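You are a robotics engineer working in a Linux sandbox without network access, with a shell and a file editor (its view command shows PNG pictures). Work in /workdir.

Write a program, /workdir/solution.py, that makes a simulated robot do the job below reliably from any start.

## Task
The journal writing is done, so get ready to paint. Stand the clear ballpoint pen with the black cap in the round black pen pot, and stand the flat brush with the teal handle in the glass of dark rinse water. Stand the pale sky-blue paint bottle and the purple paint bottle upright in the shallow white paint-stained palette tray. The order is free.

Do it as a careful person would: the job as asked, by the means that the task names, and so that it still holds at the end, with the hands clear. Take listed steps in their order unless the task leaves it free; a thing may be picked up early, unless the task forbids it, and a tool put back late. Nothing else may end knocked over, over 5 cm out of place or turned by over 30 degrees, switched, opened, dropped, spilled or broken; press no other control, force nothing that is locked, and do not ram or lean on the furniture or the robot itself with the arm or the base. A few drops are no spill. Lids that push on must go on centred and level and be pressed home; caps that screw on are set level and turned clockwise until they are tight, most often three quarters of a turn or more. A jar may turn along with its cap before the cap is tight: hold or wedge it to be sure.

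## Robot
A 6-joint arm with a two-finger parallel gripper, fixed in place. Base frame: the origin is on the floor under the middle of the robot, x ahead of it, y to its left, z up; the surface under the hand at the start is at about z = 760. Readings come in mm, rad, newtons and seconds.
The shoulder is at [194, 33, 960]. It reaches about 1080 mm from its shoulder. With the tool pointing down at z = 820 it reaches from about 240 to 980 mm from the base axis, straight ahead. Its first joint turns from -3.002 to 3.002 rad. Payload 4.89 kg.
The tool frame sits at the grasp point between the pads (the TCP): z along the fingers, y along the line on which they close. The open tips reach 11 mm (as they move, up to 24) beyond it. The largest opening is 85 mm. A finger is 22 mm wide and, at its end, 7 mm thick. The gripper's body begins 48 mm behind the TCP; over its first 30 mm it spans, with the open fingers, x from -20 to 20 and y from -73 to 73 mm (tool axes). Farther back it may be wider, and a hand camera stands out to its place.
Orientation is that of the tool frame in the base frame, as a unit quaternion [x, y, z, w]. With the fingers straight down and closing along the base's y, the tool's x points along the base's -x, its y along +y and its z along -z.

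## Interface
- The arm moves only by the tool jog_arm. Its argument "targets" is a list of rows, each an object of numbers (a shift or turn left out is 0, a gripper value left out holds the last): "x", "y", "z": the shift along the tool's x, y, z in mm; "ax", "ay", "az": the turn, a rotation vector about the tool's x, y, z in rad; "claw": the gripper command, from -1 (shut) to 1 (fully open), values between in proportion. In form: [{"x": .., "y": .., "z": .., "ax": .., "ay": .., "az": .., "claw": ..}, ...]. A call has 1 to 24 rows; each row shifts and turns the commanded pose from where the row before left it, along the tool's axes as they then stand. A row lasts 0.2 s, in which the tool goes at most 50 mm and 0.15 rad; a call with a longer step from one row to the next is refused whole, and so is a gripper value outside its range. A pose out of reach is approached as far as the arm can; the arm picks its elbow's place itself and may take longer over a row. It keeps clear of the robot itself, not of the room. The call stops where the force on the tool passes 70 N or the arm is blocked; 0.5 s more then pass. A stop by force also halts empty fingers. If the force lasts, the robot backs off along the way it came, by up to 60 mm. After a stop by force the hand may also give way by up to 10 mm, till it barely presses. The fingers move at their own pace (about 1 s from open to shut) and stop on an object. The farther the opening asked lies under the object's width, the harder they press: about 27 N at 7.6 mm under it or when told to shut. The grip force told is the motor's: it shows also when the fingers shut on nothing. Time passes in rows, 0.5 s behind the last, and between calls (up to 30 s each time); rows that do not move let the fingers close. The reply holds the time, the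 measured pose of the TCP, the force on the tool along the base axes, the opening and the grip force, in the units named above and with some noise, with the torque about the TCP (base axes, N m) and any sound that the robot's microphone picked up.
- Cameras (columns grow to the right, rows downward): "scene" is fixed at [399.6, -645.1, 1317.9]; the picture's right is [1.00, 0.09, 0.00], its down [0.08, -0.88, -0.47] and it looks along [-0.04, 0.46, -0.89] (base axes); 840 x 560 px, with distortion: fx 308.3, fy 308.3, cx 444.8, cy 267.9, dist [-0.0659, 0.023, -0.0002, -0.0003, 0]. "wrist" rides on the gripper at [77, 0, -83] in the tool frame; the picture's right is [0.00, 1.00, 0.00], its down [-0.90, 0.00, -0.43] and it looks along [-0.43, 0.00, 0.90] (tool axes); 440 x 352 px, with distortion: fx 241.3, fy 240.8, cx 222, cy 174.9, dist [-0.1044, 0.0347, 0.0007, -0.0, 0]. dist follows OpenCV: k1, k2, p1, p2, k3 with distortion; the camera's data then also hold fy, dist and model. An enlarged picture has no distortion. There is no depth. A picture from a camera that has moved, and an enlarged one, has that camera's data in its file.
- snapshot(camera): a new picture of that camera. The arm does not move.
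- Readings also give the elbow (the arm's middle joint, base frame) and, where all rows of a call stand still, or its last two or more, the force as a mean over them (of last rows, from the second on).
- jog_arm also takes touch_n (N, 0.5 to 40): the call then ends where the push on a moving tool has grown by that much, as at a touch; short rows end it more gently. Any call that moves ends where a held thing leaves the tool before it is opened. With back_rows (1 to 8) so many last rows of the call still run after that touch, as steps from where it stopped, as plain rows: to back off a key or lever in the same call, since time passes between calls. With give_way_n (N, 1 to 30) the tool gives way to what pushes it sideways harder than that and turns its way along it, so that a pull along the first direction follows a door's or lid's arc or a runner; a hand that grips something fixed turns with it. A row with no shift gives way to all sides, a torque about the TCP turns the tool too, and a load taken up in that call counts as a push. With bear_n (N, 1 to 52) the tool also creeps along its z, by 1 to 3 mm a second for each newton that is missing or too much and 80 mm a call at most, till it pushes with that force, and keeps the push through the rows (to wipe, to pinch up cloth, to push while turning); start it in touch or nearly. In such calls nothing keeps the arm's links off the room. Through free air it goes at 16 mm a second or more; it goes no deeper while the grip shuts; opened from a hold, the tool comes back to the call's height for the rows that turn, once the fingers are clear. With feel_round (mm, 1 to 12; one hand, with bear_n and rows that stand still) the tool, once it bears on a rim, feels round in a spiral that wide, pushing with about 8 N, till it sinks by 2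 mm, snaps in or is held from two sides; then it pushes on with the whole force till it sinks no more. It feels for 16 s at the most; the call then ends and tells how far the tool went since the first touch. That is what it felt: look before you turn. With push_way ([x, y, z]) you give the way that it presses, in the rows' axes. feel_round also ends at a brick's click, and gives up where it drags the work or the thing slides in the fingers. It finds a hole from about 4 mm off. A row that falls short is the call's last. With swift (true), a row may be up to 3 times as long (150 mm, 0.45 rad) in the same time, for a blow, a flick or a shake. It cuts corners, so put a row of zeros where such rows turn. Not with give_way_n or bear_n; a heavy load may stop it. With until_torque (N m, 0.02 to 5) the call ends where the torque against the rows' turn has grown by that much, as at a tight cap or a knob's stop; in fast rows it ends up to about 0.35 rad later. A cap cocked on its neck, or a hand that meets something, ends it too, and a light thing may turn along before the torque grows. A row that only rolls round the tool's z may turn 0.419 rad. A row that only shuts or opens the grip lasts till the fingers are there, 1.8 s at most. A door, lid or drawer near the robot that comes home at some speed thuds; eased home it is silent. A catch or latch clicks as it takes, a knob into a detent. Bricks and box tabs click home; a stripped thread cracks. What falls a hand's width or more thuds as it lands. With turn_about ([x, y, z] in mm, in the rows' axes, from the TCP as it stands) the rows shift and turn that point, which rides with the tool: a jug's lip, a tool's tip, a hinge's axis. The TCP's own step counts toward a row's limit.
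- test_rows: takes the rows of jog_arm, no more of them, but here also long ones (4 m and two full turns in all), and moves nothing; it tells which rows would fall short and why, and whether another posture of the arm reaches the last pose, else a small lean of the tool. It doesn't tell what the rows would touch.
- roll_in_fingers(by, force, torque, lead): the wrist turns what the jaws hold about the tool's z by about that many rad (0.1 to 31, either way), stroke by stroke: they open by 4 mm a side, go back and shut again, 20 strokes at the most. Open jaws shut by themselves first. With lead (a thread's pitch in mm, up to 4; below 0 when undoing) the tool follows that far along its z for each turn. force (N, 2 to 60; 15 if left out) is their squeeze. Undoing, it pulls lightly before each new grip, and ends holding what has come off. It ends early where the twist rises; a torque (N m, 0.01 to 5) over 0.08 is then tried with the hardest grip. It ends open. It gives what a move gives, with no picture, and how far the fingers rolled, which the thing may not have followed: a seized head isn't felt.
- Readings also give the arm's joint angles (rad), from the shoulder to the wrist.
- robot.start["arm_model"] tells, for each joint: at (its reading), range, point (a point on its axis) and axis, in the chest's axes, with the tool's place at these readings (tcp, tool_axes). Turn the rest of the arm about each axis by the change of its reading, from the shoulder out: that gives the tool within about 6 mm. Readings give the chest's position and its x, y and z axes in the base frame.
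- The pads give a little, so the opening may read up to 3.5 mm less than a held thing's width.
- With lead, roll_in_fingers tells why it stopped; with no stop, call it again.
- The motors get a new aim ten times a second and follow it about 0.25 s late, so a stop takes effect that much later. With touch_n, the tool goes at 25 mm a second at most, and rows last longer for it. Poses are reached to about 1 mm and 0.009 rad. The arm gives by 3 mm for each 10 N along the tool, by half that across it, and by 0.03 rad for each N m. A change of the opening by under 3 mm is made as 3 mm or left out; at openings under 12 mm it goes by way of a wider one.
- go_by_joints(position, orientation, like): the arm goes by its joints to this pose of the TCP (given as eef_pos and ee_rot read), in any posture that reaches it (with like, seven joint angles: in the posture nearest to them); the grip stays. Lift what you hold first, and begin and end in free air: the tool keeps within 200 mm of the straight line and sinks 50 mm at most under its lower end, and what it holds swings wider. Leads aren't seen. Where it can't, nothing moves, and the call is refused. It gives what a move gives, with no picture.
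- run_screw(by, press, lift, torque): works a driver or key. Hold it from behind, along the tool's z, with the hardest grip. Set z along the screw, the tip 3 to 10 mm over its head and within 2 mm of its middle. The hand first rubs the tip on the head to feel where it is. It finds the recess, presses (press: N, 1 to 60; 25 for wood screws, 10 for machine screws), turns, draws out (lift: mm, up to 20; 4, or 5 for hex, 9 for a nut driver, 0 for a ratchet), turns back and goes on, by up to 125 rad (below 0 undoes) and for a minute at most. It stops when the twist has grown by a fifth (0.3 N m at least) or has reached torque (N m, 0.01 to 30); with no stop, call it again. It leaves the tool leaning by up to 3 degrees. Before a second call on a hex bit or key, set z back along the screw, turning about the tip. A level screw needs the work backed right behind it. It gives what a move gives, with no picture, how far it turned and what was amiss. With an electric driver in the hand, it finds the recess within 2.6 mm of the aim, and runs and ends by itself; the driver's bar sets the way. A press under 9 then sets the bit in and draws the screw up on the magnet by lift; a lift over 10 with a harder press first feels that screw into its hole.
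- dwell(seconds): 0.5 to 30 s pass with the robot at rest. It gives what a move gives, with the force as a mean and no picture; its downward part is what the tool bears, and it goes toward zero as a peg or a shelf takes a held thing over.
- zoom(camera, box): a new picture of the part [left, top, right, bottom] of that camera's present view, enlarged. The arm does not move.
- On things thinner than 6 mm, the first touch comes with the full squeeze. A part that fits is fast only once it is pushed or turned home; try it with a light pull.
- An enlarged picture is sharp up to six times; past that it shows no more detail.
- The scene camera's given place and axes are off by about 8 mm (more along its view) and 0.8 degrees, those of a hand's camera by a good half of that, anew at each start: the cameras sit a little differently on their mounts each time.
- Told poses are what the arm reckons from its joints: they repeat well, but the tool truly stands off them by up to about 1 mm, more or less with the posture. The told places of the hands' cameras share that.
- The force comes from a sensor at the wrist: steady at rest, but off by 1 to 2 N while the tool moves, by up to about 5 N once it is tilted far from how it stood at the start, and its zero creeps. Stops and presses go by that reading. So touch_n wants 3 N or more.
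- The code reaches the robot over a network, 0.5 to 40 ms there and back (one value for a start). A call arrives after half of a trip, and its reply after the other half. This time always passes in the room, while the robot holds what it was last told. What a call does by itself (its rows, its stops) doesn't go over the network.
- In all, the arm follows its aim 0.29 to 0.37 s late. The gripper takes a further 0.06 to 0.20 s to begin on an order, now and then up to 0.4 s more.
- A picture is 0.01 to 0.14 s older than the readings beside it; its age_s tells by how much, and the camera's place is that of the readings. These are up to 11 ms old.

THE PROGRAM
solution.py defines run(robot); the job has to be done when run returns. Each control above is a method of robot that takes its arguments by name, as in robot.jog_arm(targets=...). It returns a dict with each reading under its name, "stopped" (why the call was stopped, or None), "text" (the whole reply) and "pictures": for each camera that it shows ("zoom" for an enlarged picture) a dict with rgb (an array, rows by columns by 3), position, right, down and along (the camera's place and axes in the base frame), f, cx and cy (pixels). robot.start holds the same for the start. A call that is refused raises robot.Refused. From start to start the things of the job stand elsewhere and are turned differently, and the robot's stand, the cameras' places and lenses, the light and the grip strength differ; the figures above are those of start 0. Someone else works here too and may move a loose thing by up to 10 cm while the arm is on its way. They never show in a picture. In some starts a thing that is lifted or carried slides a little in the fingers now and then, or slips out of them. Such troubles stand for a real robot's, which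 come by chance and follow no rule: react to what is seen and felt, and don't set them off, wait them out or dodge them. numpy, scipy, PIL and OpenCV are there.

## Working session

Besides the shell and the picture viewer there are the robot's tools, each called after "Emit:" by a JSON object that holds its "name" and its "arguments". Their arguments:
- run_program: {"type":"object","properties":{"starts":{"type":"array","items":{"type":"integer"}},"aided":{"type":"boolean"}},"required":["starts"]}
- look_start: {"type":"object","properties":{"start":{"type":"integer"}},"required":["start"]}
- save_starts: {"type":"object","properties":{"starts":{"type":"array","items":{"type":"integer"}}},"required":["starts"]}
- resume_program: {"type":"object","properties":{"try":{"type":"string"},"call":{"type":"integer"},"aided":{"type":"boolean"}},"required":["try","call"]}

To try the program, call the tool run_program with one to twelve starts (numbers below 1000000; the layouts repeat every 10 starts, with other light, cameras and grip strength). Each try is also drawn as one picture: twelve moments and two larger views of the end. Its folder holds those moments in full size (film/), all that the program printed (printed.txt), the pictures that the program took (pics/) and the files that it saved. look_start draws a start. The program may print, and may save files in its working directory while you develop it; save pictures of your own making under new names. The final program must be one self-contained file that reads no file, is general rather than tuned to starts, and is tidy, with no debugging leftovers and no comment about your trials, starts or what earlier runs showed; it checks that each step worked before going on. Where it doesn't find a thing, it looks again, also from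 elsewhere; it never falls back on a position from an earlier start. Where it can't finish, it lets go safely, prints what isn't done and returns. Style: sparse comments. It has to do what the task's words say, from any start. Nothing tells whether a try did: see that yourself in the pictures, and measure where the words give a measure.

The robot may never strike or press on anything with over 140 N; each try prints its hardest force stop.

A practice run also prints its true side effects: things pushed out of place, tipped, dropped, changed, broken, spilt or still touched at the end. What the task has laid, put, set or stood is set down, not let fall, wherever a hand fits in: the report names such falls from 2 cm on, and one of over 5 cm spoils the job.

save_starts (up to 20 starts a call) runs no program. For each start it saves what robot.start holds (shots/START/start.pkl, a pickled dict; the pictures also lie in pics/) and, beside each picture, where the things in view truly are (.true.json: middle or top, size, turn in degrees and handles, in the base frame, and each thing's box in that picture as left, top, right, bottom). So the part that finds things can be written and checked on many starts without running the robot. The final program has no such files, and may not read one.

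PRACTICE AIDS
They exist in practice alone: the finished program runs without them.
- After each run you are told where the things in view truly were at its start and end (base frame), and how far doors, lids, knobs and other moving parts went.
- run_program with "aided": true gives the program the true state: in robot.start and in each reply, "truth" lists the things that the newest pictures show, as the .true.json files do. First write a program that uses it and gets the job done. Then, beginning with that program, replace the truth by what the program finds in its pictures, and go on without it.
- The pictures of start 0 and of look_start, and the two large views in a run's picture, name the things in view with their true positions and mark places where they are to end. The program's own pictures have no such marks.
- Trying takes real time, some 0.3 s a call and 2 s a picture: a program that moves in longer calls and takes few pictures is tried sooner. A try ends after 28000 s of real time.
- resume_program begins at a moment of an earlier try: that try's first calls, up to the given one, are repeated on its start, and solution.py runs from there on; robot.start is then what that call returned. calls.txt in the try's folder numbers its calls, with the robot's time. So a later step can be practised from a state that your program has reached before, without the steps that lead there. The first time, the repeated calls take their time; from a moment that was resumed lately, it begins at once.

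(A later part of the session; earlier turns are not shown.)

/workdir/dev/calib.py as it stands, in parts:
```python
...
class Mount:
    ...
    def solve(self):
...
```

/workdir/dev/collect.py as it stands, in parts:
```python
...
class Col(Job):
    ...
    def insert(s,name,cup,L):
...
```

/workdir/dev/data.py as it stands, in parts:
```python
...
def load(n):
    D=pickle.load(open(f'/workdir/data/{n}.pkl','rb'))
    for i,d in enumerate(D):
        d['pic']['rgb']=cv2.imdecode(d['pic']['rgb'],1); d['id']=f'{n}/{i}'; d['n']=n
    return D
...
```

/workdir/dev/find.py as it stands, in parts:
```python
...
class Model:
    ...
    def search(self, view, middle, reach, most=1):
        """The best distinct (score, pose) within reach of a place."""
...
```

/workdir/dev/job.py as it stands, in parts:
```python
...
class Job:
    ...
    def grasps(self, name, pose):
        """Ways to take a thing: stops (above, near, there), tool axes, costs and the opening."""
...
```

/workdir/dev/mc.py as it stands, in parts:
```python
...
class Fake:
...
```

View /workdir/runs/033_start310/film.png

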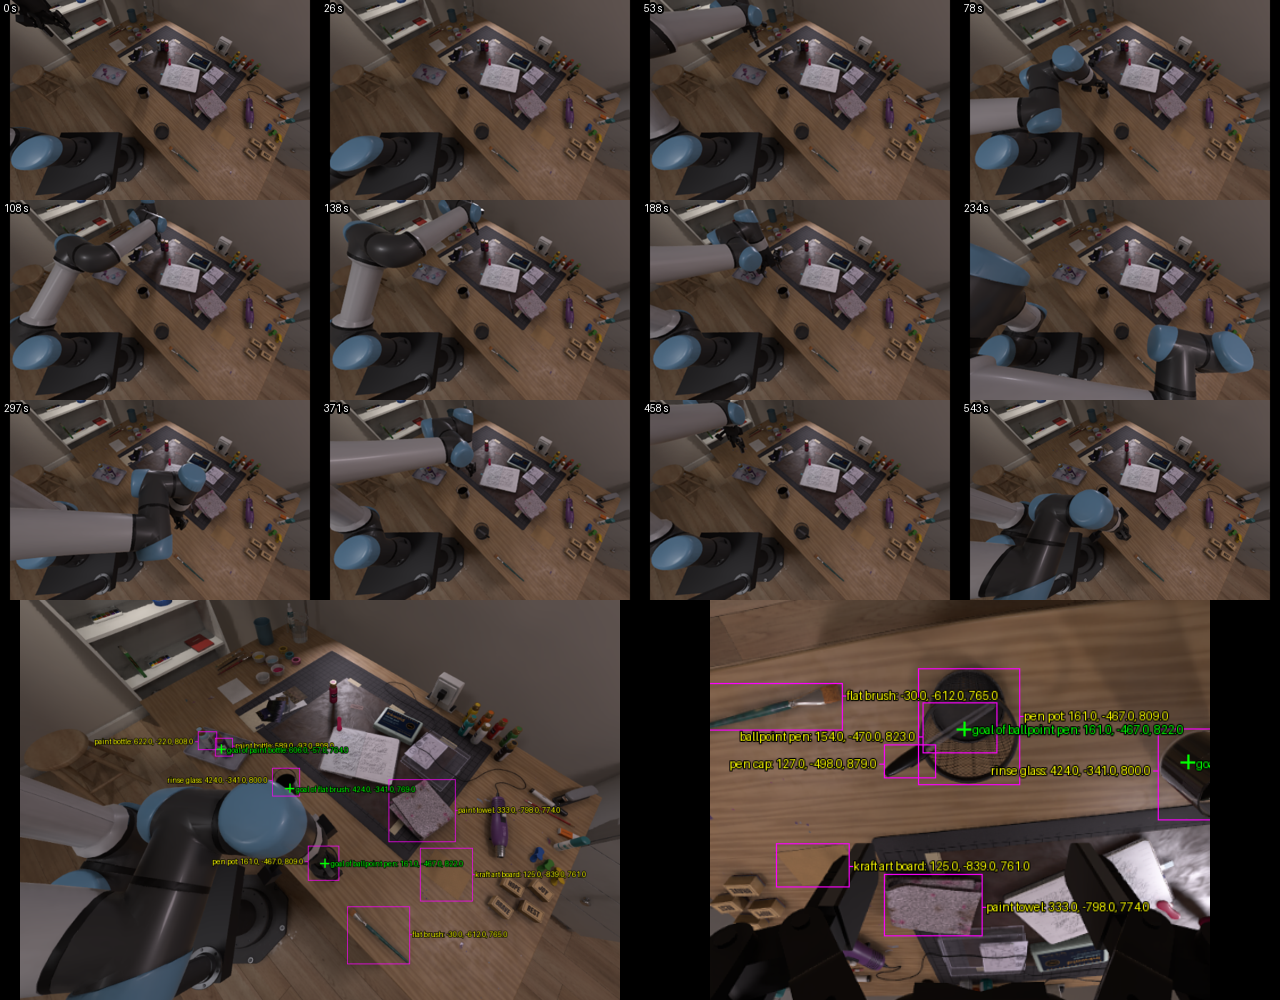

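```bash
cd /workdir/dev; python - <<'E'
import pickle,re,numpy as np,sys
sys.path.insert(0,'/workdir/dev')
from mc import *
d=pickle.load(open('mast.pkl','rb')); rows=[]
for side,r,z,t,Q,txt in d:
    m=re.search(r"row (\d+): the arm would meet",str(txt))
    if m: q=Q[int(m.group(1))-1]; rows.append((side,q[1],q[0],q[2],r,z))
rows=np.array(rows)
for side in (-1,1):
    R=rows[rows[:,0]==side]
    for a in np.arange(-0.6,1.2,0.15):
        m=(R[:,1]>=a)&(R[:,1]<a+.15)
        if m.any(): print(side,f'q2 {a:.2f}',m.sum(),np.percentile(R[m,2],[0,50,100]).round(2))
job=Job(Fake(0)); c=job.arm.chain; print(c.base,c.upper,c.fore,c.offset,c.link,c.hand,c.limits.round(2).tolist())
print(np.round(job.arm.robot.start['arm_model']['point'],0).tolist())
pose=np.r_[-30,-612,766,np.radians(48),0]
stops,R,cost,op=job.grasps('brush',pose); q,room,_=c.solve(stops,np.broadcast_to(R[:,None],stops.shape+(3,)))
k=np.argmax(q[:,2,0]); print(q[0].round(2),q[k].round(2))
E
```

```text
-1 q2 -0.60 8 [-2.17 -2.02 -1.92]
-1 q2 -0.45 23 [-2.   -1.94 -1.89]
-1 q2 -0.30 13 [-1.96 -1.91 -1.87]
-1 q2 -0.15 21 [-2.17 -2.   -1.87]
-1 q2 0.00 30 [-2.06 -2.01 -1.86]
-1 q2 0.15 23 [-2.06 -2.01 -1.92]
-1 q2 0.30 31 [-1.97 -1.93 -1.91]
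-1 q2 0.45 23 [-2.01 -1.97 -1.93]
-1 q2 0.60 19 [-2.11 -2.   -1.99]
-1 q2 0.75 19 [-2.36 -2.15 -2.09]
1 q2 -0.60 4 [0.63 0.65 0.65]
1 q2 -0.45 6 [0.66 0.71 0.8 ]
1 q2 -0.30 8 [0.92 1.58 1.64]
1 q2 -0.15 8 [1.71 1.92 2.02]
1 q2 0.00 5 [2.07 2.2  2.21]
1 q2 0.15 7 [2.2  2.23 2.28]
1 q2 0.30 10 [2.23 2.25 2.28]
1 q2 0.45 9 [2.23 2.24 2.27]
1 q2 0.60 5 [2.18 2.2  2.26]
1 q2 0.75 5 [2.2  2.2  2.21]
1 q2 0.90 4 [2.21 2.21 2.22]
1 q2 1.05 1 [2.22 2.22 2.22]
[ 6.0e+01 -1.0e-01  9.6e+02] 424.96664402386966 391.99663104198294 133.98068 99.98563999999999 242.00498000000005 [[-2.97, 2.97], [-1.66, 1.95], [0.03, 2.86], [-1.15, 4.76], [-2.97, 2.97], [-3.05, 3.05]]
[[60.0, 0.0, 0.0], [194.0, 33.0, 0.0], [194.0, 33.0, 0.0], [72.0, -18.0, 424.0], [165.0, -398.0, 437.0], [289.0, -368.0, 437.0], [313.0, -465.0, 337.0]]
[[-1.95  0.47  1.68  2.15  1.57  0.36]
 [-1.95  0.56  1.73  2.3   1.57  0.36]
 [-1.95  0.62  1.75  2.36  1.57  0.36]] [[-1.85  0.41  1.91  2.6   1.79  0.65]
 [-1.85  0.53  1.94  2.75  1.79  0.65]
 [-1.85  0.59  1.95  2.82  1.79  0.65]]
```

View /workdir/runs/033_start314/film.png

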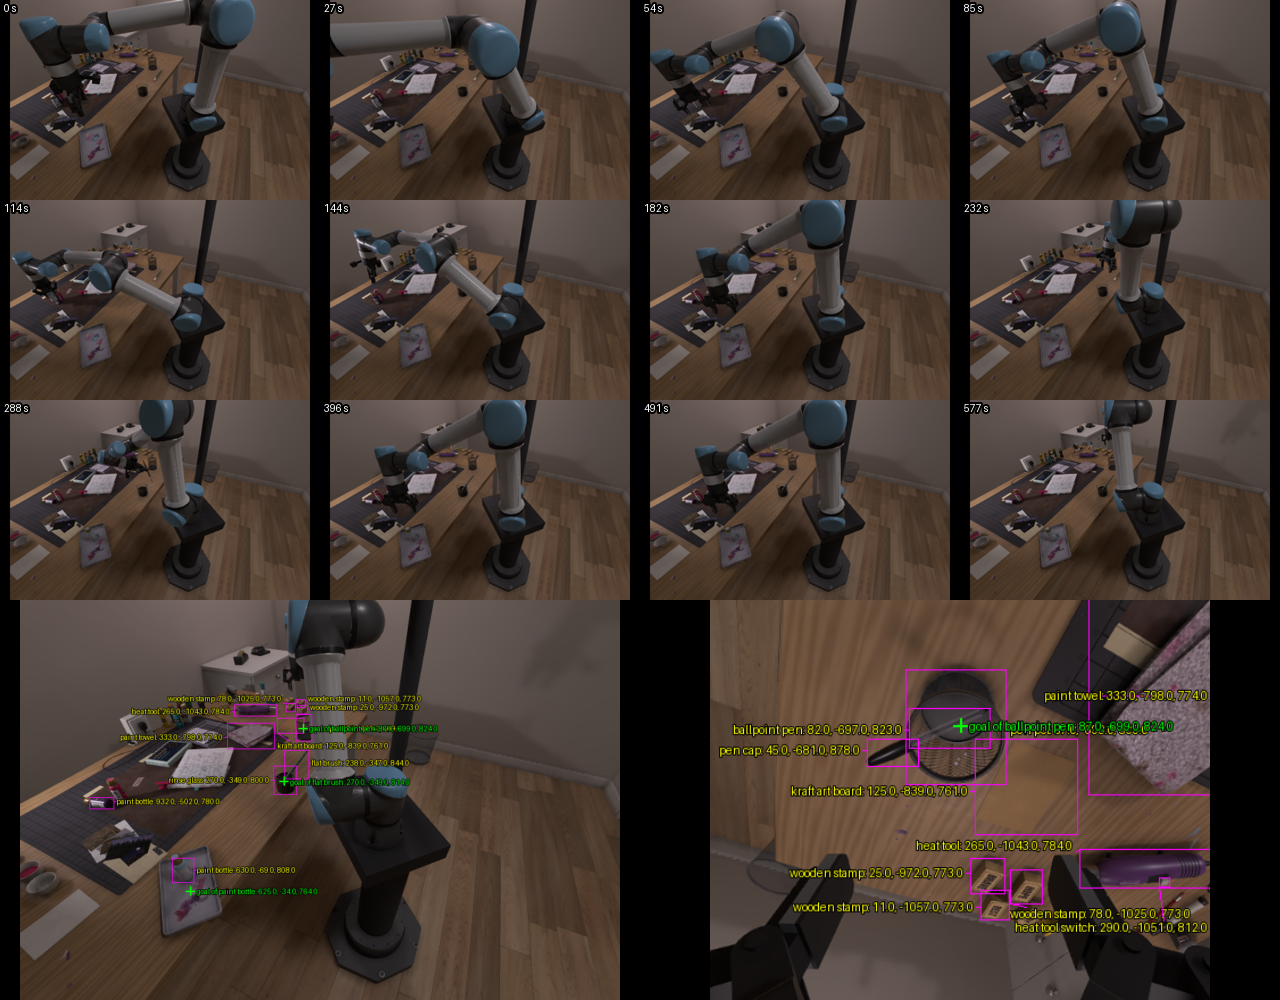

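```bash
cd /workdir/dev; ls; wc -l kin.py arm.py view.py calib.py find.py hold.py eyes.py job.py; cat kin.py arm.py
```

```text
__pycache__
aided.py
arm.py
arm_old.py
arm_v2.py
build.py
calib.py
collect.py
data.py
devrun.py
ev.py
ev2.py
ev3.py
eyes.py
find.py
find_v2.py
harness.py
hold.py
job.py
job_v2.py
kin.py
lean_ev.py
mast.pkl
mc.py
mont.py
mounts.pkl
p_drop.py
p_drop2.py
p_held.py
p_scatter.py
pen_fit.py
pen_opt.py
pen_tune.py
pv.py
pv2.py
rv.py
simple.py
vd.py
view.py
   63 kin.py
  197 arm.py
   58 view.py
   53 calib.py
  338 find.py
   44 hold.py
  192 eyes.py
  310 job.py
 1255 total
import numpy as np
from scipy.spatial.transform import Rotation as Rot

UP = np.array([0.0, 0.0, 1.0])


def unit(v):
    v = np.asarray(v, float)
    return v / np.maximum(np.linalg.norm(v, axis=-1, keepdims=True), 1e-9)


def wrap(a):
    return (a + np.pi) % (2 * np.pi) - np.pi


def heading(a):
    return np.array([np.cos(a), np.sin(a), 0.0])


def tool_axes(yaw, tilt=0.0, roll=0.0):
    """Fingers down, hand camera opposite to yaw; a positive tilt swings the fingers toward yaw."""
    angles = np.stack(np.broadcast_arrays(yaw, np.pi - np.asarray(tilt), roll), -1)
    return Rot.from_euler('ZYX', angles).as_matrix()


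class Chain:
    """Closed-form inverse kinematics, elbow up."""

    def __init__(self, start):
        model = start['arm_model']
        used = [i for i, axis in enumerate(model['axis']) if np.any(axis)]
        pts = np.array(model['point'])[used]
        n = np.array(model['axis'])[used[1]]
        flat = lambda v: np.linalg.norm(v - (v @ n) * n)
        self.base = pts[0] + start['chest position']
        self.limits = np.array(model['range'])[used]
        self.upper, self.fore = flat(pts[2] - pts[1]), flat(pts[3] - pts[2])
        self.offset = (pts[4] - pts[0]) @ n
        self.link = abs((pts[5] - pts[4]) @ np.array(model['axis'])[used[4]])
        self.hand = (np.array(model['tcp']) - pts[4]) @ np.array(model['axis'])[used[5]]

    def solve(self, p, R):
        """Joint angles, the least room to a limit (rad), and points of the wrist, for arrays of poses."""
        tx, tz = R[..., 0], R[..., 2]
        dot = lambda a, b: np.sum(a * b, -1)
        c = p - self.hand * tz - self.base
        rho = np.maximum(np.hypot(c[..., 0], c[..., 1]), 1.0)
        q1 = np.arctan2(c[..., 1], c[..., 0]) - np.arcsin(np.minimum(self.offset / rho, 1))
        out = np.stack([np.cos(q1), np.sin(q1), 0 * q1], -1)
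        n = np.cross(UP, out)
        q5 = np.arccos(np.clip(dot(tz, n), -1, 1))
        pitch = np.arctan2(-dot(tz, out), -tz[..., 2])
        w = out * np.cos(pitch)[..., None] - UP * np.sin(pitch)[..., None]
        knee = c - self.link * w
        r, h = dot(knee, out), knee[..., 2]
        bend = (r * r + h * h - self.upper ** 2 - self.fore ** 2) / (2 * self.upper * self.fore)
        q3 = np.arccos(np.clip(bend, -1, 1))
        q2 = np.arctan2(r, h) - np.arctan2(self.fore * np.sin(q3), self.upper + self.fore * np.cos(q3))
        q6 = np.arctan2(dot(tx, np.cross(w, tz)), -dot(tx, w))
        q = np.stack([q1, q2, q3, q2 + q3 - pitch, q5, q6], -1)
        room = np.minimum(q - self.limits[:, 0], self.limits[:, 1] - q).min(-1)
        room = np.minimum.reduce([room, q3 - 0.25, np.sin(q5) - 0.3, (r - 130) / 300, (rho - self.offset - 70) / 300])
        return q, room, np.stack([c, knee, knee - self.offset * n], -2) + self.base
from kin import *
import itertools
from collections import namedtuple

DESK = 760.0
FULL_OPEN = 85.0
TIP_REACH = 24.0


class Trouble(Exception):
    pass


class Dropped(Trouble):
    pass


# What the hand holds: its lower end and its outline in tool axes, the hand's tilt that stands it, and where it came from.
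Load = namedtuple('Load', 'name end balls least_width tilt origin')


def grid(*axes):
    return np.array(list(itertools.product(*axes)), float).T


def hand_balls(width):
    """The hand as balls: rows of x, y, z and radius in tool axes, the bulky ones last."""
    h = width / 2
    tips = [(x, s * (h + 5), z, 6.5) for x in (-5, 5) for s in (-1, 1) for z in (17, 2)]
    links = [(x, s * y, z, r) for s in (-1, 1) for x, y, z, r in (
        (6, h + 12, -18, 11), (-6, h + 12, -18, 11), (0, 0.6 * h + 30, -45, 17),
        (0, 0.25 * h + 47, -75, 18), (0, 16, -72, 23))]
    rest = [(0, 0, -125, 42), (0, 0, -180, 42), (82, 0, -100, 24), (-44, 0, -100, 24)]
    return np.array(tips + links + rest, float)


def clearance(points, radii, posts):
    """Least gap between balls (..., n, 3) and upright posts given as (x, y, radius, top)."""
    gap = np.full(points.shape[:-1], 1e3)
    for x, y, radius, top in posts:
        side, over = np.hypot(points[..., 0] - x, points[..., 1] - y) - radius, points[..., 2] - top
        gap = np.minimum(gap, np.hypot(np.maximum(side, 0), np.maximum(over, 0)) + np.minimum(np.maximum(side, over), 0))
    return (gap - radii).min(-1)


def placed(balls, p, R):
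    return p[..., None, :] + np.einsum('...ij,kj->...ki', R, balls[:, :3])


def angles_of(R):
    """Yaw, tilt and roll of tool_axes."""
    yaw, pitch, roll = Rot.from_matrix(R @ tool_axes(0.0).T).as_euler('ZYX')
    return np.array([yaw, -pitch, -roll])


def row_between(p0, R0, p1, R1):
    step = np.r_[R0.T @ (p1 - p0), Rot.from_matrix(R0.T @ R1).as_rotvec()]
    return dict(zip(('x', 'y', 'z', 'ax', 'ay', 'az'), step.tolist()))


def line(p0, a0, p1, a1, step=45.0):
    turn = np.linalg.norm(a1 - a0) + 0.3 * min(abs(a1[0] - a0[0]), abs(a1[2] - a0[2]))
    n = int(np.ceil(max(np.linalg.norm(p1 - p0) / step, turn / min(0.14, step / 200), 1)))
    s = np.arange(1, n + 1)[:, None] / n
    return list(zip(p0 + s * (p1 - p0), tool_axes(*(a0 + s * (a1 - a0)).T)))


class Arm:
    def __init__(self, robot):
        self.robot = robot
        self.chain = Chain(robot.start)
        self.reply = robot.start
        self.p, self.R = self.measured()
        self.load = None

    def measured(self):
        return np.array(self.reply['eef_pos'], float), Rot.from_quat(self.reply['ee_rot']).as_matrix()

    @property
    def width(self):
        return self.reply['width']

    def follow(self, poses, width=None, **options):
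        """Runs through the poses, one per row; returns whether it got through them all."""
        for first in range(0, len(poses), 24):
            rows = []
            for p, R in poses[first:first + 24]:
                rows.append(row_between(self.p, self.R, p, R))
                if width is not None:
                    rows[-1]['claw'] = float(np.clip(2 * width / FULL_OPEN - 1, -1, 1))
                self.p, self.R = p, R
            try:
                self.reply = self.robot.jog_arm(targets=rows, **options)
            except self.robot.Refused as refusal:
                self.p, self.R = self.measured()
                raise Trouble(f'a move was refused: {refusal}')
            p, R = self.measured()
            off = np.linalg.norm(p - self.p) > 15 or Rot.from_matrix(R.T @ self.R).magnitude() > 0.06
            stopped = off or self.reply['stopped']
            if stopped:
                self.p, self.R = p, R
            if self.load and self.width < self.load.least_width:
                name, self.load = self.load.name, None
                raise Dropped(f'the {name} slipped out of the fingers')
            if stopped:
                return False
        return True

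    def shift(self, to, step=25.0, **options):
        a = angles_of(self.R)
        return self.follow(line(self.p, a, np.asarray(to, float), a, step), **options)

    def stay(self, width=None):
        self.follow([(self.p, self.R)], width=width)
        self.p = self.measured()[0]

    def allows(self, poses):
        """Whether the arm can run through the poses in its posture without meeting the robot's body."""
        p, R = map(np.array, zip((self.p, self.R), *poses))
        q, room, _ = self.chain.solve(p, R)
        if room[1:].min() < min(room[0], 0) - 0.02 or np.abs(np.diff(q, axis=0)).max() > 0.6:
            return False
        if np.abs(q[:, 0]).max() < 1.5 and q[:, 1].min() > 0:
            return True
        picks = np.unique(np.linspace(0, len(poses), 25).round().astype(int))
        rows = [row_between(p[i], R[i], p[j], R[j]) for i, j in zip(picks, picks[1:])]
        try:
            return 'would fall short' not in self.robot.test_rows(targets=rows)
        except self.robot.Refused:
            return False

    def easy_reach(self, p):
        out = (p[:3] - self.chain.base) * [1, 1, 0]
        return p[:3] + unit(out) * (np.clip(np.linalg.norm(out), 450, 700) - np.linalg.norm(out))

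    def height_over(self, posts, *axes):
        """The height of the TCP at which the hand passes over everything, and so does its load even if it swings."""
        balls = hand_balls(self.width)
        hangs = [(balls[:, 3] - balls[:, :3] @ R[2]).max() for R in axes]
        if self.load:
            hangs.append(np.linalg.norm(self.load.end) + 12)
        return max([DESK + 105] + [post[3] for post in posts]) + 15 + max(hangs)

    def keeps_clear(self, poses, posts):
        balls = np.array([*hand_balls(self.width), *(self.load.balls if self.load else ())])
        gaps = clearance(placed(balls, *map(np.array, zip((self.p, self.R), *poses))), balls[:, 3], posts)
        return gaps.min() > min(gaps[0], gaps[-1], 5) - 1

    def route(self, stops, R, posts):
        """Poses that lead over the posts to the first stop, turning whichever way the wrist allows."""
        p, step = stops[0], 30 if self.load else 45
        a0, a1 = angles_of(self.R), angles_of(R)
        turn = wrap(a1[0] - a0[0])
        onward = [pose for A, B in zip(stops, stops[1:]) for pose in line(A, a1, B, a1)]
        nearby = np.linalg.norm(p - self.p) < 15 and np.abs(wrap(a1 - a0)).max() < 0.1
        height = 0 if nearby else self.height_over(posts, self.R, R, tool_axes(0.0))
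        tops = np.array([(*v[:2], max(v[2], height)) for v in (self.p, p)])
        outward = unit((tops - self.chain.base) * [1, 1, 0])
        frontward = np.cross(outward, UP) * np.tanh(3 * outward[:, 1:2])
        inward = unit([self.easy_reach(top) - top for top in tops])
        # Near the robot's mast and at full stretch the hand can rise and sink only aslant.
        for slant, via in itertools.product((0, 100 * frontward, 70 * inward), ((), (0.25, 0.5, 0.75))):
            top0, top1 = tops + slant
            for way in (turn, turn - np.sign(turn) * 2 * np.pi):
                a1[0] = a0[0] + way
                middle = [(self.easy_reach(top0 + s * (top1 - top0)), np.array([a0[0] + s * way, 0, 0])) for s in via]
                corners = [(self.p, a0), (top0, a0), *middle, (top1, a1), (p, a1)]
                poses = [pose for A, B in zip(corners, corners[1:]) if np.abs(np.r_[A[0] - B[0], A[1] - B[1]]).max() > 1e-3
                         for pose in line(*A, *B, step)] or [(p, R)]
                if self.keeps_clear(poses, posts) and self.allows(poses + onward):
                    return poses
        return None

    def merits(self, stops, R, posts, width, want):
        """Rates candidate moves, stops (n, m, 3) at axes R (n, 3, 3); those that can't be made get -inf."""
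        axes = np.broadcast_to(R[:, None], stops.shape + (3,))
        q, room, wrist = self.chain.solve(stops, axes)
        balls = hand_balls(width)
        centres = np.concatenate([placed(balls, stops, axes), wrist], -2)
        radii = np.r_[balls[:, 3], [65] * 3]
        gap = np.minimum(clearance(centres, radii, posts), (centres[..., -7:, 2] - radii[-7:]).min(-1) - DESK - 30).min(1)
        room = np.where(np.ptp(q[..., 5], axis=1) > 2, -1, room.min(1))
        strain = 0.1 * np.abs(q[:, 0] - self.chain.solve(self.p, self.R)[0]).max(-1)
        strain += 12 * np.maximum(np.abs(q[..., 0]).max(1) - 1.8, 0) + 3 * np.maximum(-q[..., 1].min(1) - 0.25, 0)
        merit = 3 * np.minimum(gap / want, 1) + 6 * np.minimum(room, 0.3) - strain
        return np.where((room > 0.02) & (gap > -6), merit, -np.inf)

    def go_best(self, stops, R, cost, posts, width, want=15.0):
        """Goes to the start of the best of the candidate moves; returns its index."""
        merit = self.merits(stops, R, posts, width, want) - cost
        for i in np.argsort(-merit)[:min(np.isfinite(merit).sum(), 25)]:
            poses = self.route(stops[i], R[i], posts)
            if poses:
                if not self.follow(poses, width=None if self.load else FULL_OPEN):
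                    raise Trouble('the arm was stopped on its way')
                return i
        raise Trouble('there is no way for the arm')
```

```bash
cd /workdir/dev; cat job.py
```

```text
from eyes import *

HOMES = {'blue': 'tray', 'purple': 'tray', 'brush': 'glass', 'pen': 'pot'}
WORDING = {'blue': 'the sky-blue bottle is not standing in the tray', 'purple': 'the purple bottle is not standing in the tray',
           'brush': 'the brush is not standing in the glass', 'pen': 'the pen is not standing in the pot'}
LEAN = np.radians(31)

Shape = namedtuple('Shape', 'length radius widths lean')
BOTTLE = Shape(99, 19, (29, 39), 0)
SHAPES = {'blue': BOTTLE, 'purple': BOTTLE, 'brush': Shape(200, 10, (5.5, 15), LEAN), 'pen': Shape(165, 6, (5.5, 15), LEAN)}

# A stick's tip from its middle, its grips from its tip, its cup's floor and inner radius, and how stick and cup are rated.
Stick = namedtuple('Stick', 'tip grips floor rest rate_leaning rate_cup')
STICKS = {'brush': Stick(100, (120, 112, 130, 142, 154), DESK + 9, 30, rate_leaning_brush,
                         lambda view, poses: rate_flanks(view, poses, 34, range(30, 46, 3))),
          'pen': Stick(72, (131, 124, 138, 145), DESK + 6, 32, rate_leaning_pen,
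                       lambda view, poses: rate_flanks(view, poses, 40, range(3, 40, 5)))}


def make_load(name, end, along, origin):
    length, radius, widths, lean = SHAPES[name]
    balls = [(*(end + s * along), radius) for s in np.arange(radius / 2, length, radius / 2)]
    return Load(name, end, balls, 0.6 * widths[0], np.arctan2(-along[0], -along[2]) - lean, origin)


class Job:
    def __init__(self, robot):
        self.arm = Arm(robot)
        self.eyes = Eyes(robot, self.arm)
        self.undone = list(HOMES)
        self.falls = {name: [] for name in PAINTS}

    def grasps(self, name, pose):
        """Ways to take a thing: stops (above, near, there), tool axes, costs and the opening."""
        if name in PAINTS and upright(pose):
            yaw, tilt = grid(circle(72), np.radians([0, 10, 20, 30, 40]))
            R = tool_axes(yaw, tilt)
            return pose[:3] - 28.5 * UP - column(95, 62, 0) * R[:, None, :, 2], R, np.abs(tilt - 0.2), 52
        u = heading(pose[3])
        if name in PAINTS:
            # Only a slanting grip lets the hand stand the bottle up; one from above serves to lay it better.
            slanting = grid([11], [0], np.radians([0, -6, 6, -12, 12]), np.radians([-45, -52]))
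            above = grid((3, -6, 13), (0, np.pi), np.radians([0, -12, 12]), np.radians([0, -18, 18]))
            grip, side, turn, tilt = np.c_[slanting, above]
            R = tool_axes(pose[3] + side + turn, tilt)
            there = pose[:3] + grip[:, None] * u - 12 * R[..., 2]
            there[:, 2] = pose[2] + 8.5
            cost = np.abs(grip - 3) / 30 + 3 * np.abs(turn) + np.abs(tilt) + 4 * (tilt > -0.7)
            return there[:, None] + column(110, 55, 0) * UP, R, cost, 58
        stick = STICKS[name]
        grip, turn, tilt = grid(stick.grips, np.radians([0, -4, 4, -8, 8, -13, 13]), np.radians([0, -10, 10, 20]))
        R = tool_axes(pose[3] + np.pi + turn, tilt)
        there = pose[:3] + (stick.tip - grip)[:, None] * u - 20 * R[..., 2]
        there[:, 2] = pose[2] - 5 + TIP_REACH * np.cos(tilt) + 11 * np.abs(np.sin(tilt))
        cost = np.abs(grip - stick.grips[0]) / 40 + 3 * np.abs(turn) + 8 * np.abs(tilt)
        return there[:, None] + column(95, 32, 0) * UP, R, cost, 30

    def close_in(self, name):
        """Brings the open fingers just short of the thing, checking that it is still there; returns the grasp point."""
        arm, eyes = self.arm, self.eyes
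        for _ in range(4):
            pose, _ = eyes.locate(name)
            stops, R, cost, opening = self.grasps(name, pose)
            i = arm.go_best(stops, R, cost, eyes.posts(without=name), opening, want=7)
            seen = eyes.follow_up(name, 0.5)
            if seen is None:
                continue
            eyes.known[name] = seen
            stops, R = (v[i] for v in self.grasps(name, seen)[:2])
            a0, a1 = angles_of(arm.R), angles_of(R)
            arm.follow(line(arm.p, a0, stops[0], a0 + wrap(a1 - a0)), width=opening)
            if arm.shift(stops[1], 5, touch_n=5) and eyes.follow_up(name, 0.42) is not None:
                return stops[2]
            arm.shift(stops[0])
        raise Trouble(f'the hand could not get at the {name}')

    def pick(self, name):
        arm = self.arm
        there = self.close_in(name)
        pose, back, opening = self.eyes.known[name], unit(arm.p - there), arm.width
        if upright(pose):
            reached = arm.shift(there, 5, touch_n=5)
            end, along = pose[:3] - 88.5 * UP, UP
        else:
            if arm.shift(there + 14 * UP, 4, touch_n=4):
                arm.shift(there - 12 * UP, 1.5, touch_n=4)
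            arm.shift(arm.p + (5 if name in PAINTS else 0.7) * UP)
            reached = arm.p[2] < there[2] + 35
            along, to_end = (heading(pose[3]), 44) if name in PAINTS else (-heading(pose[3]), STICKS[name].tip)
            end = pose[:3] + (arm.p[2] - there[2]) * UP - to_end * along
        if reached:
            arm.stay(0)
        least, most = SHAPES[name].widths
        if not (reached and least < arm.width < most):
            arm.stay(opening)
            arm.shift(arm.p + 70 * back)
            raise Trouble(f'the fingers missed the {name}')
        arm.load = make_load(name, (end - arm.p) @ arm.R * [1, 0, 1], unit(along @ arm.R * [1, 0, 1]), (arm.p, arm.R))
        arm.shift(arm.p + 60 * UP, 15)

    def release(self, opening):
        arm = self.arm
        arm.load = None
        arm.stay(opening)
        arm.shift(arm.p - 65 * arm.R[:, 2], 20)

    def stand_bottle(self, name, tray, sure):
        arm, eyes, load = self.arm, self.eyes, self.arm.load
        posts = eyes.posts()
        yaw, along, across = grid(circle(36), (-38, 38, -60, 60, -78, 78, 0), (0, -20, 20))
        R = tool_axes(yaw, load.tilt)
        foot = tray[:3] + along[:, None] * heading(tray[3]) + across[:, None] * heading(tray[3] + TURN / 4) - 13 * UP
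        there = foot - R @ load.end
        free = clearance(foot[:, None] + 25 * UP, 17.5, [post for post in posts if post[3] > DESK + 25])
        cost = np.abs(np.abs(along) - 38) / 25 + np.abs(across) / 25 + np.maximum(35 - free, 0) / 4
        for fall in self.falls[name]:
            cost += np.maximum(65 - np.linalg.norm(foot[:, :2] - fall[:2], axis=1), 0) / 5
        stops = np.stack([there + 115 * UP, there + 60 * UP, there, there - 65 * R[..., 2]], 1)
        i = arm.go_best(stops, R, cost, posts, 55, want=25)
        arm.shift(there[i] + 28 * UP, 5, touch_n=5)
        if sure or eyes.rate_again('tray', rate_tray) > 0.55:
            touched = not arm.shift(there[i] - 20 * UP, 2.5, touch_n=4)
            if touched and arm.p[2] - there[i, 2] < (30 if sure else 11):
                eyes.known[name] = np.r_[foot[i] + 88.5 * UP, 0, TURN / 4]
                self.release(55)
                return True
        arm.shift(stops[i, 0])
        return False

    def lay_in_tray(self, name):
        """Lays a bottle held from above in the tray, turned so that a slanting grip can take it."""
        arm, eyes = self.arm, self.eyes
        tray, taken, posts, (p, R) = eyes.known['tray'], eyes.known[name], eyes.posts(), arm.load.origin
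        along, yaw = grid(range(-50, 51, 25), tray[3] + np.arange(12) * TURN / 12)
        places = np.c_[tray[:3] + along[:, None] * heading(tray[3]) + 3 * UP, yaw, 0 * yaw]
        cost = np.maximum(8 - clearance(places[:, None, :3] + column(-32, 0, 38) * axis_of(places)[:, None], 17.5, posts), 0)
        for i, place in enumerate(places):
            stops, axes, price, opening = self.grasps(name, place)
            cost[i] -= (arm.merits(stops, axes, posts, opening, 15) - price).max()
        turns = Rot.from_rotvec((yaw - taken[3])[:, None] * UP).as_matrix()
        there = places[:, :3] + turns @ np.r_[(p - taken[:3])[:2], 8.5]
        i = arm.go_best(there[:, None] + column(110, 0) * UP, turns @ R, cost, posts, 55)
        arm.shift(there[i] - 15 * UP, 2.5, touch_n=4)
        eyes.known[name] = places[i]
        self.release(55)

    def aim_stick(self, name, cup):
        """Brings the stick's tip over the cup, anew if it has swung in the fingers; returns the hand's way in."""
        arm, eyes = self.arm, self.eyes
        yaw, depth = circle(36), cup[2] - STICKS[name].floor
        for tolerance in (13, 15, 18, 21):
            load = arm.load
            R = tool_axes(yaw, load.tilt)
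            over = cup[:3] - R @ load.end
            there = over - depth * UP - np.array([heading(a) for a in yaw]) * depth * np.tan(LEAN) / 2
            stops = np.stack([over + 30 * UP, over, there, there - 65 * R[..., 2]], 1)
            i = arm.go_best(stops, R, 0, eyes.posts(), 30)
            end, along = find_hold(eyes.shoot(), name, np.linalg.norm(load.end - 20 * UP))
            if np.linalg.norm(end - load.end) < tolerance:
                return over[i], there[i]
            print(f'the {name} has shifted in the fingers')
            arm.load = make_load(name, end, along, load.origin)
        raise Trouble(f'the {name} does not stay put in the fingers')

    def stand_stick(self, name, cup, sure):
        arm, eyes, stick = self.arm, self.eyes, STICKS[name]
        over, there = self.aim_stick(name, cup)
        inside = arm.shift(over - 10 * UP, 5, touch_n=4) and arm.shift(there + 22 * UP, 5, touch_n=4)
        if inside and (sure or eyes.rate_again(HOMES[name], stick.rate_cup) > 0.8):
            if not arm.shift(there - 18 * UP, 1.5, touch_n=3) or sure:
                arm.shift(arm.p + 1.5 * UP)
                pose = np.r_[arm.p + arm.R @ arm.load.end, angles_of(arm.R)[0] + np.pi, LEAN - TURN / 4]
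                pose[:3] -= stick.tip * axis_of(pose)
                eyes.leaning[name] = pose
                eyes.known.pop(name)
                self.release(32)
                return True
        arm.shift(over)
        arm.shift(over + 30 * UP)
        return False

    def stand(self, name):
        """Stands the load in its home. A home that was in doubt but is found unmoved is taken as sure."""
        doubted = None
        for _ in range(4):
            home, _ = self.eyes.locate(HOMES[name])
            sure = doubted is not None and apart(doubted, home) < 6
            if (self.stand_stick if name in STICKS else self.stand_bottle)(name, home, sure):
                return
            doubted = home
        raise Trouble(f'the {name} would not go into the {HOMES[name]}')

    def set_anew(self, name):
        """Lifts a stick that has fallen into its cup, and sets it down there."""
        arm, pose = self.arm, self.eyes.leaning.pop(name)
        top = pose[:3] + (STICKS[name].tip + 22 - SHAPES[name].length) * axis_of(pose) + 12 * UP
        stops = np.stack([top + column(75, 0) * UP] * 2)
        arm.go_best(stops, tool_axes(pose[3] + np.array([0, np.pi])), 0, self.eyes.posts(), 50)
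        self.eyes.leaning[name] = pose
        arm.stay(50)
        if arm.shift(top, 5, touch_n=4):
            arm.stay(0)
            arm.shift(top + 30 * UP, 10)
            arm.shift(top - 8 * UP, 1.5, touch_n=3)
        self.release(50)

    def put_back(self):
        """Sets the load down again where it was taken up."""
        arm = self.arm
        p, R = arm.load.origin
        try:
            arm.go_best((p + column(np.linalg.norm(arm.load.end) + 10, 0) * UP)[None], R[None], 0, self.eyes.posts(), arm.width)
        except Dropped:
            return
        except Trouble:
            p = np.r_[arm.p[:2], DESK]
        arm.shift(p - 15 * UP, 2.5, touch_n=4)
        self.release(arm.width + 20)

    def leans_in_cup(self, name):
        """Whether two views, one of them from the side, agree on the stick standing on the cup's floor."""
        eyes, stick = self.eyes, STICKS[name]
        cup, view = eyes.locate(HOMES[name])
        x, y, side = grid(range(-40, 41, 4), range(-40, 41, 4), circle(90))
        rim = np.c_[np.cos(side), np.sin(side), 0 * side]
        tip = np.c_[x, y, np.full(len(x), stick.floor - cup[2])]
        fits = (np.hypot(x, y) < stick.rest + 8) & (np.sum(tip * rim, 1) < -20)
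        u = unit(tip - stick.rest * rim)[fits]
        poses = np.c_[cup[:3] + tip[fits] - stick.tip * u, np.arctan2(u[:, 1], u[:, 0]), np.arcsin(u[:, 2])]
        scores = [stick.rate_leaning(view, poses)]
        if scores[0].max() > 0.3 or name in eyes.leaning:
            likely = poses[scores[0].argmax()] if scores[0].max() > 0.5 else eyes.leaning.get(name, poses[scores[0].argmax()])
            for turn in sorted((-TURN / 4, TURN / 4), key=lambda t: abs(wrap(likely[3] + t - angles_of(self.arm.R)[0]))):
                scores.append(stick.rate_leaning(eyes.look_at(cup, likely[3] + turn, 0.45), poses))
                agreed = np.sort(scores, 0)[-2]
                if agreed.max() > 0.45:
                    eyes.leaning[name] = poses[agreed.argmax()]
                    return True
        if eyes.leaning.pop(name, None) is not None:
            eyes.known[name] = np.r_[cup[:2], DESK, 0, 0]
        return False

    def is_home(self, name):
        if name in STICKS:
            return self.leans_in_cup(name)
        tray, _ = self.eyes.locate('tray')
        pose, _ = self.eyes.locate(name)
        along, across = (abs((pose - tray)[:3] @ heading(tray[3] + turn)) for turn in (0, TURN / 4))
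        return upright(pose) and along < 96 and across < 46

    def bring_home(self, name):
        """Looks whether the thing is where it belongs and takes it there if not; returns (done, had to be moved)."""
        arm, moved, fallen = self.arm, False, False
        for attempts_left in range(5, -1, -1):
            try:
                home = self.is_home(name)
                if home and not fallen or not attempts_left:
                    return home, moved
                if fallen and name in PAINTS:
                    self.falls[name].append(self.eyes.known[name])
                moved, fallen = True, False
                if home and name in STICKS:
                    self.set_anew(name)
                    continue
                self.pick(name)
                if name in PAINTS and abs(arm.load.tilt) > 1:
                    self.lay_in_tray(name)
                else:
                    self.stand(name)
            except Dropped as trouble:
                print(f'{trouble}; looking for it')
                fallen = True
                self.eyes.known[name] = np.r_[arm.p[:2], DESK, 0, 0]
            except Trouble as trouble:
                print(trouble)
                if arm.load:
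                    self.put_back()
        return False, moved

    def work(self):
        self.eyes.begin()
        for name in ('pot', 'glass'):
            try:
                self.eyes.locate(name)
            except Trouble as trouble:
                print(trouble)
        for _ in range(3):
            results = {name: self.bring_home(name) for name in HOMES}
            self.undone = [name for name, (done, _) in results.items() if not done]
            if not any(moved for _, moved in results.values()):
                break

    def finish(self):
        arm = self.arm
        if arm.load:
            self.put_back()
        arm.shift(np.r_[arm.p[:2], max(arm.p[2], arm.height_over(self.eyes.posts(), arm.R) + 30)])


def run(robot):
    job = Job(robot)
    for stage in (job.work, job.finish):
        try:
            stage()
        except Exception as trouble:
            print(f'stopped: {trouble!r}')
    for name in job.undone:
        print(f'Not done: {WORDING[name]}.')
    if not job.undone:
        print('Done: the pen, the brush and both bottles are in their places.')
```

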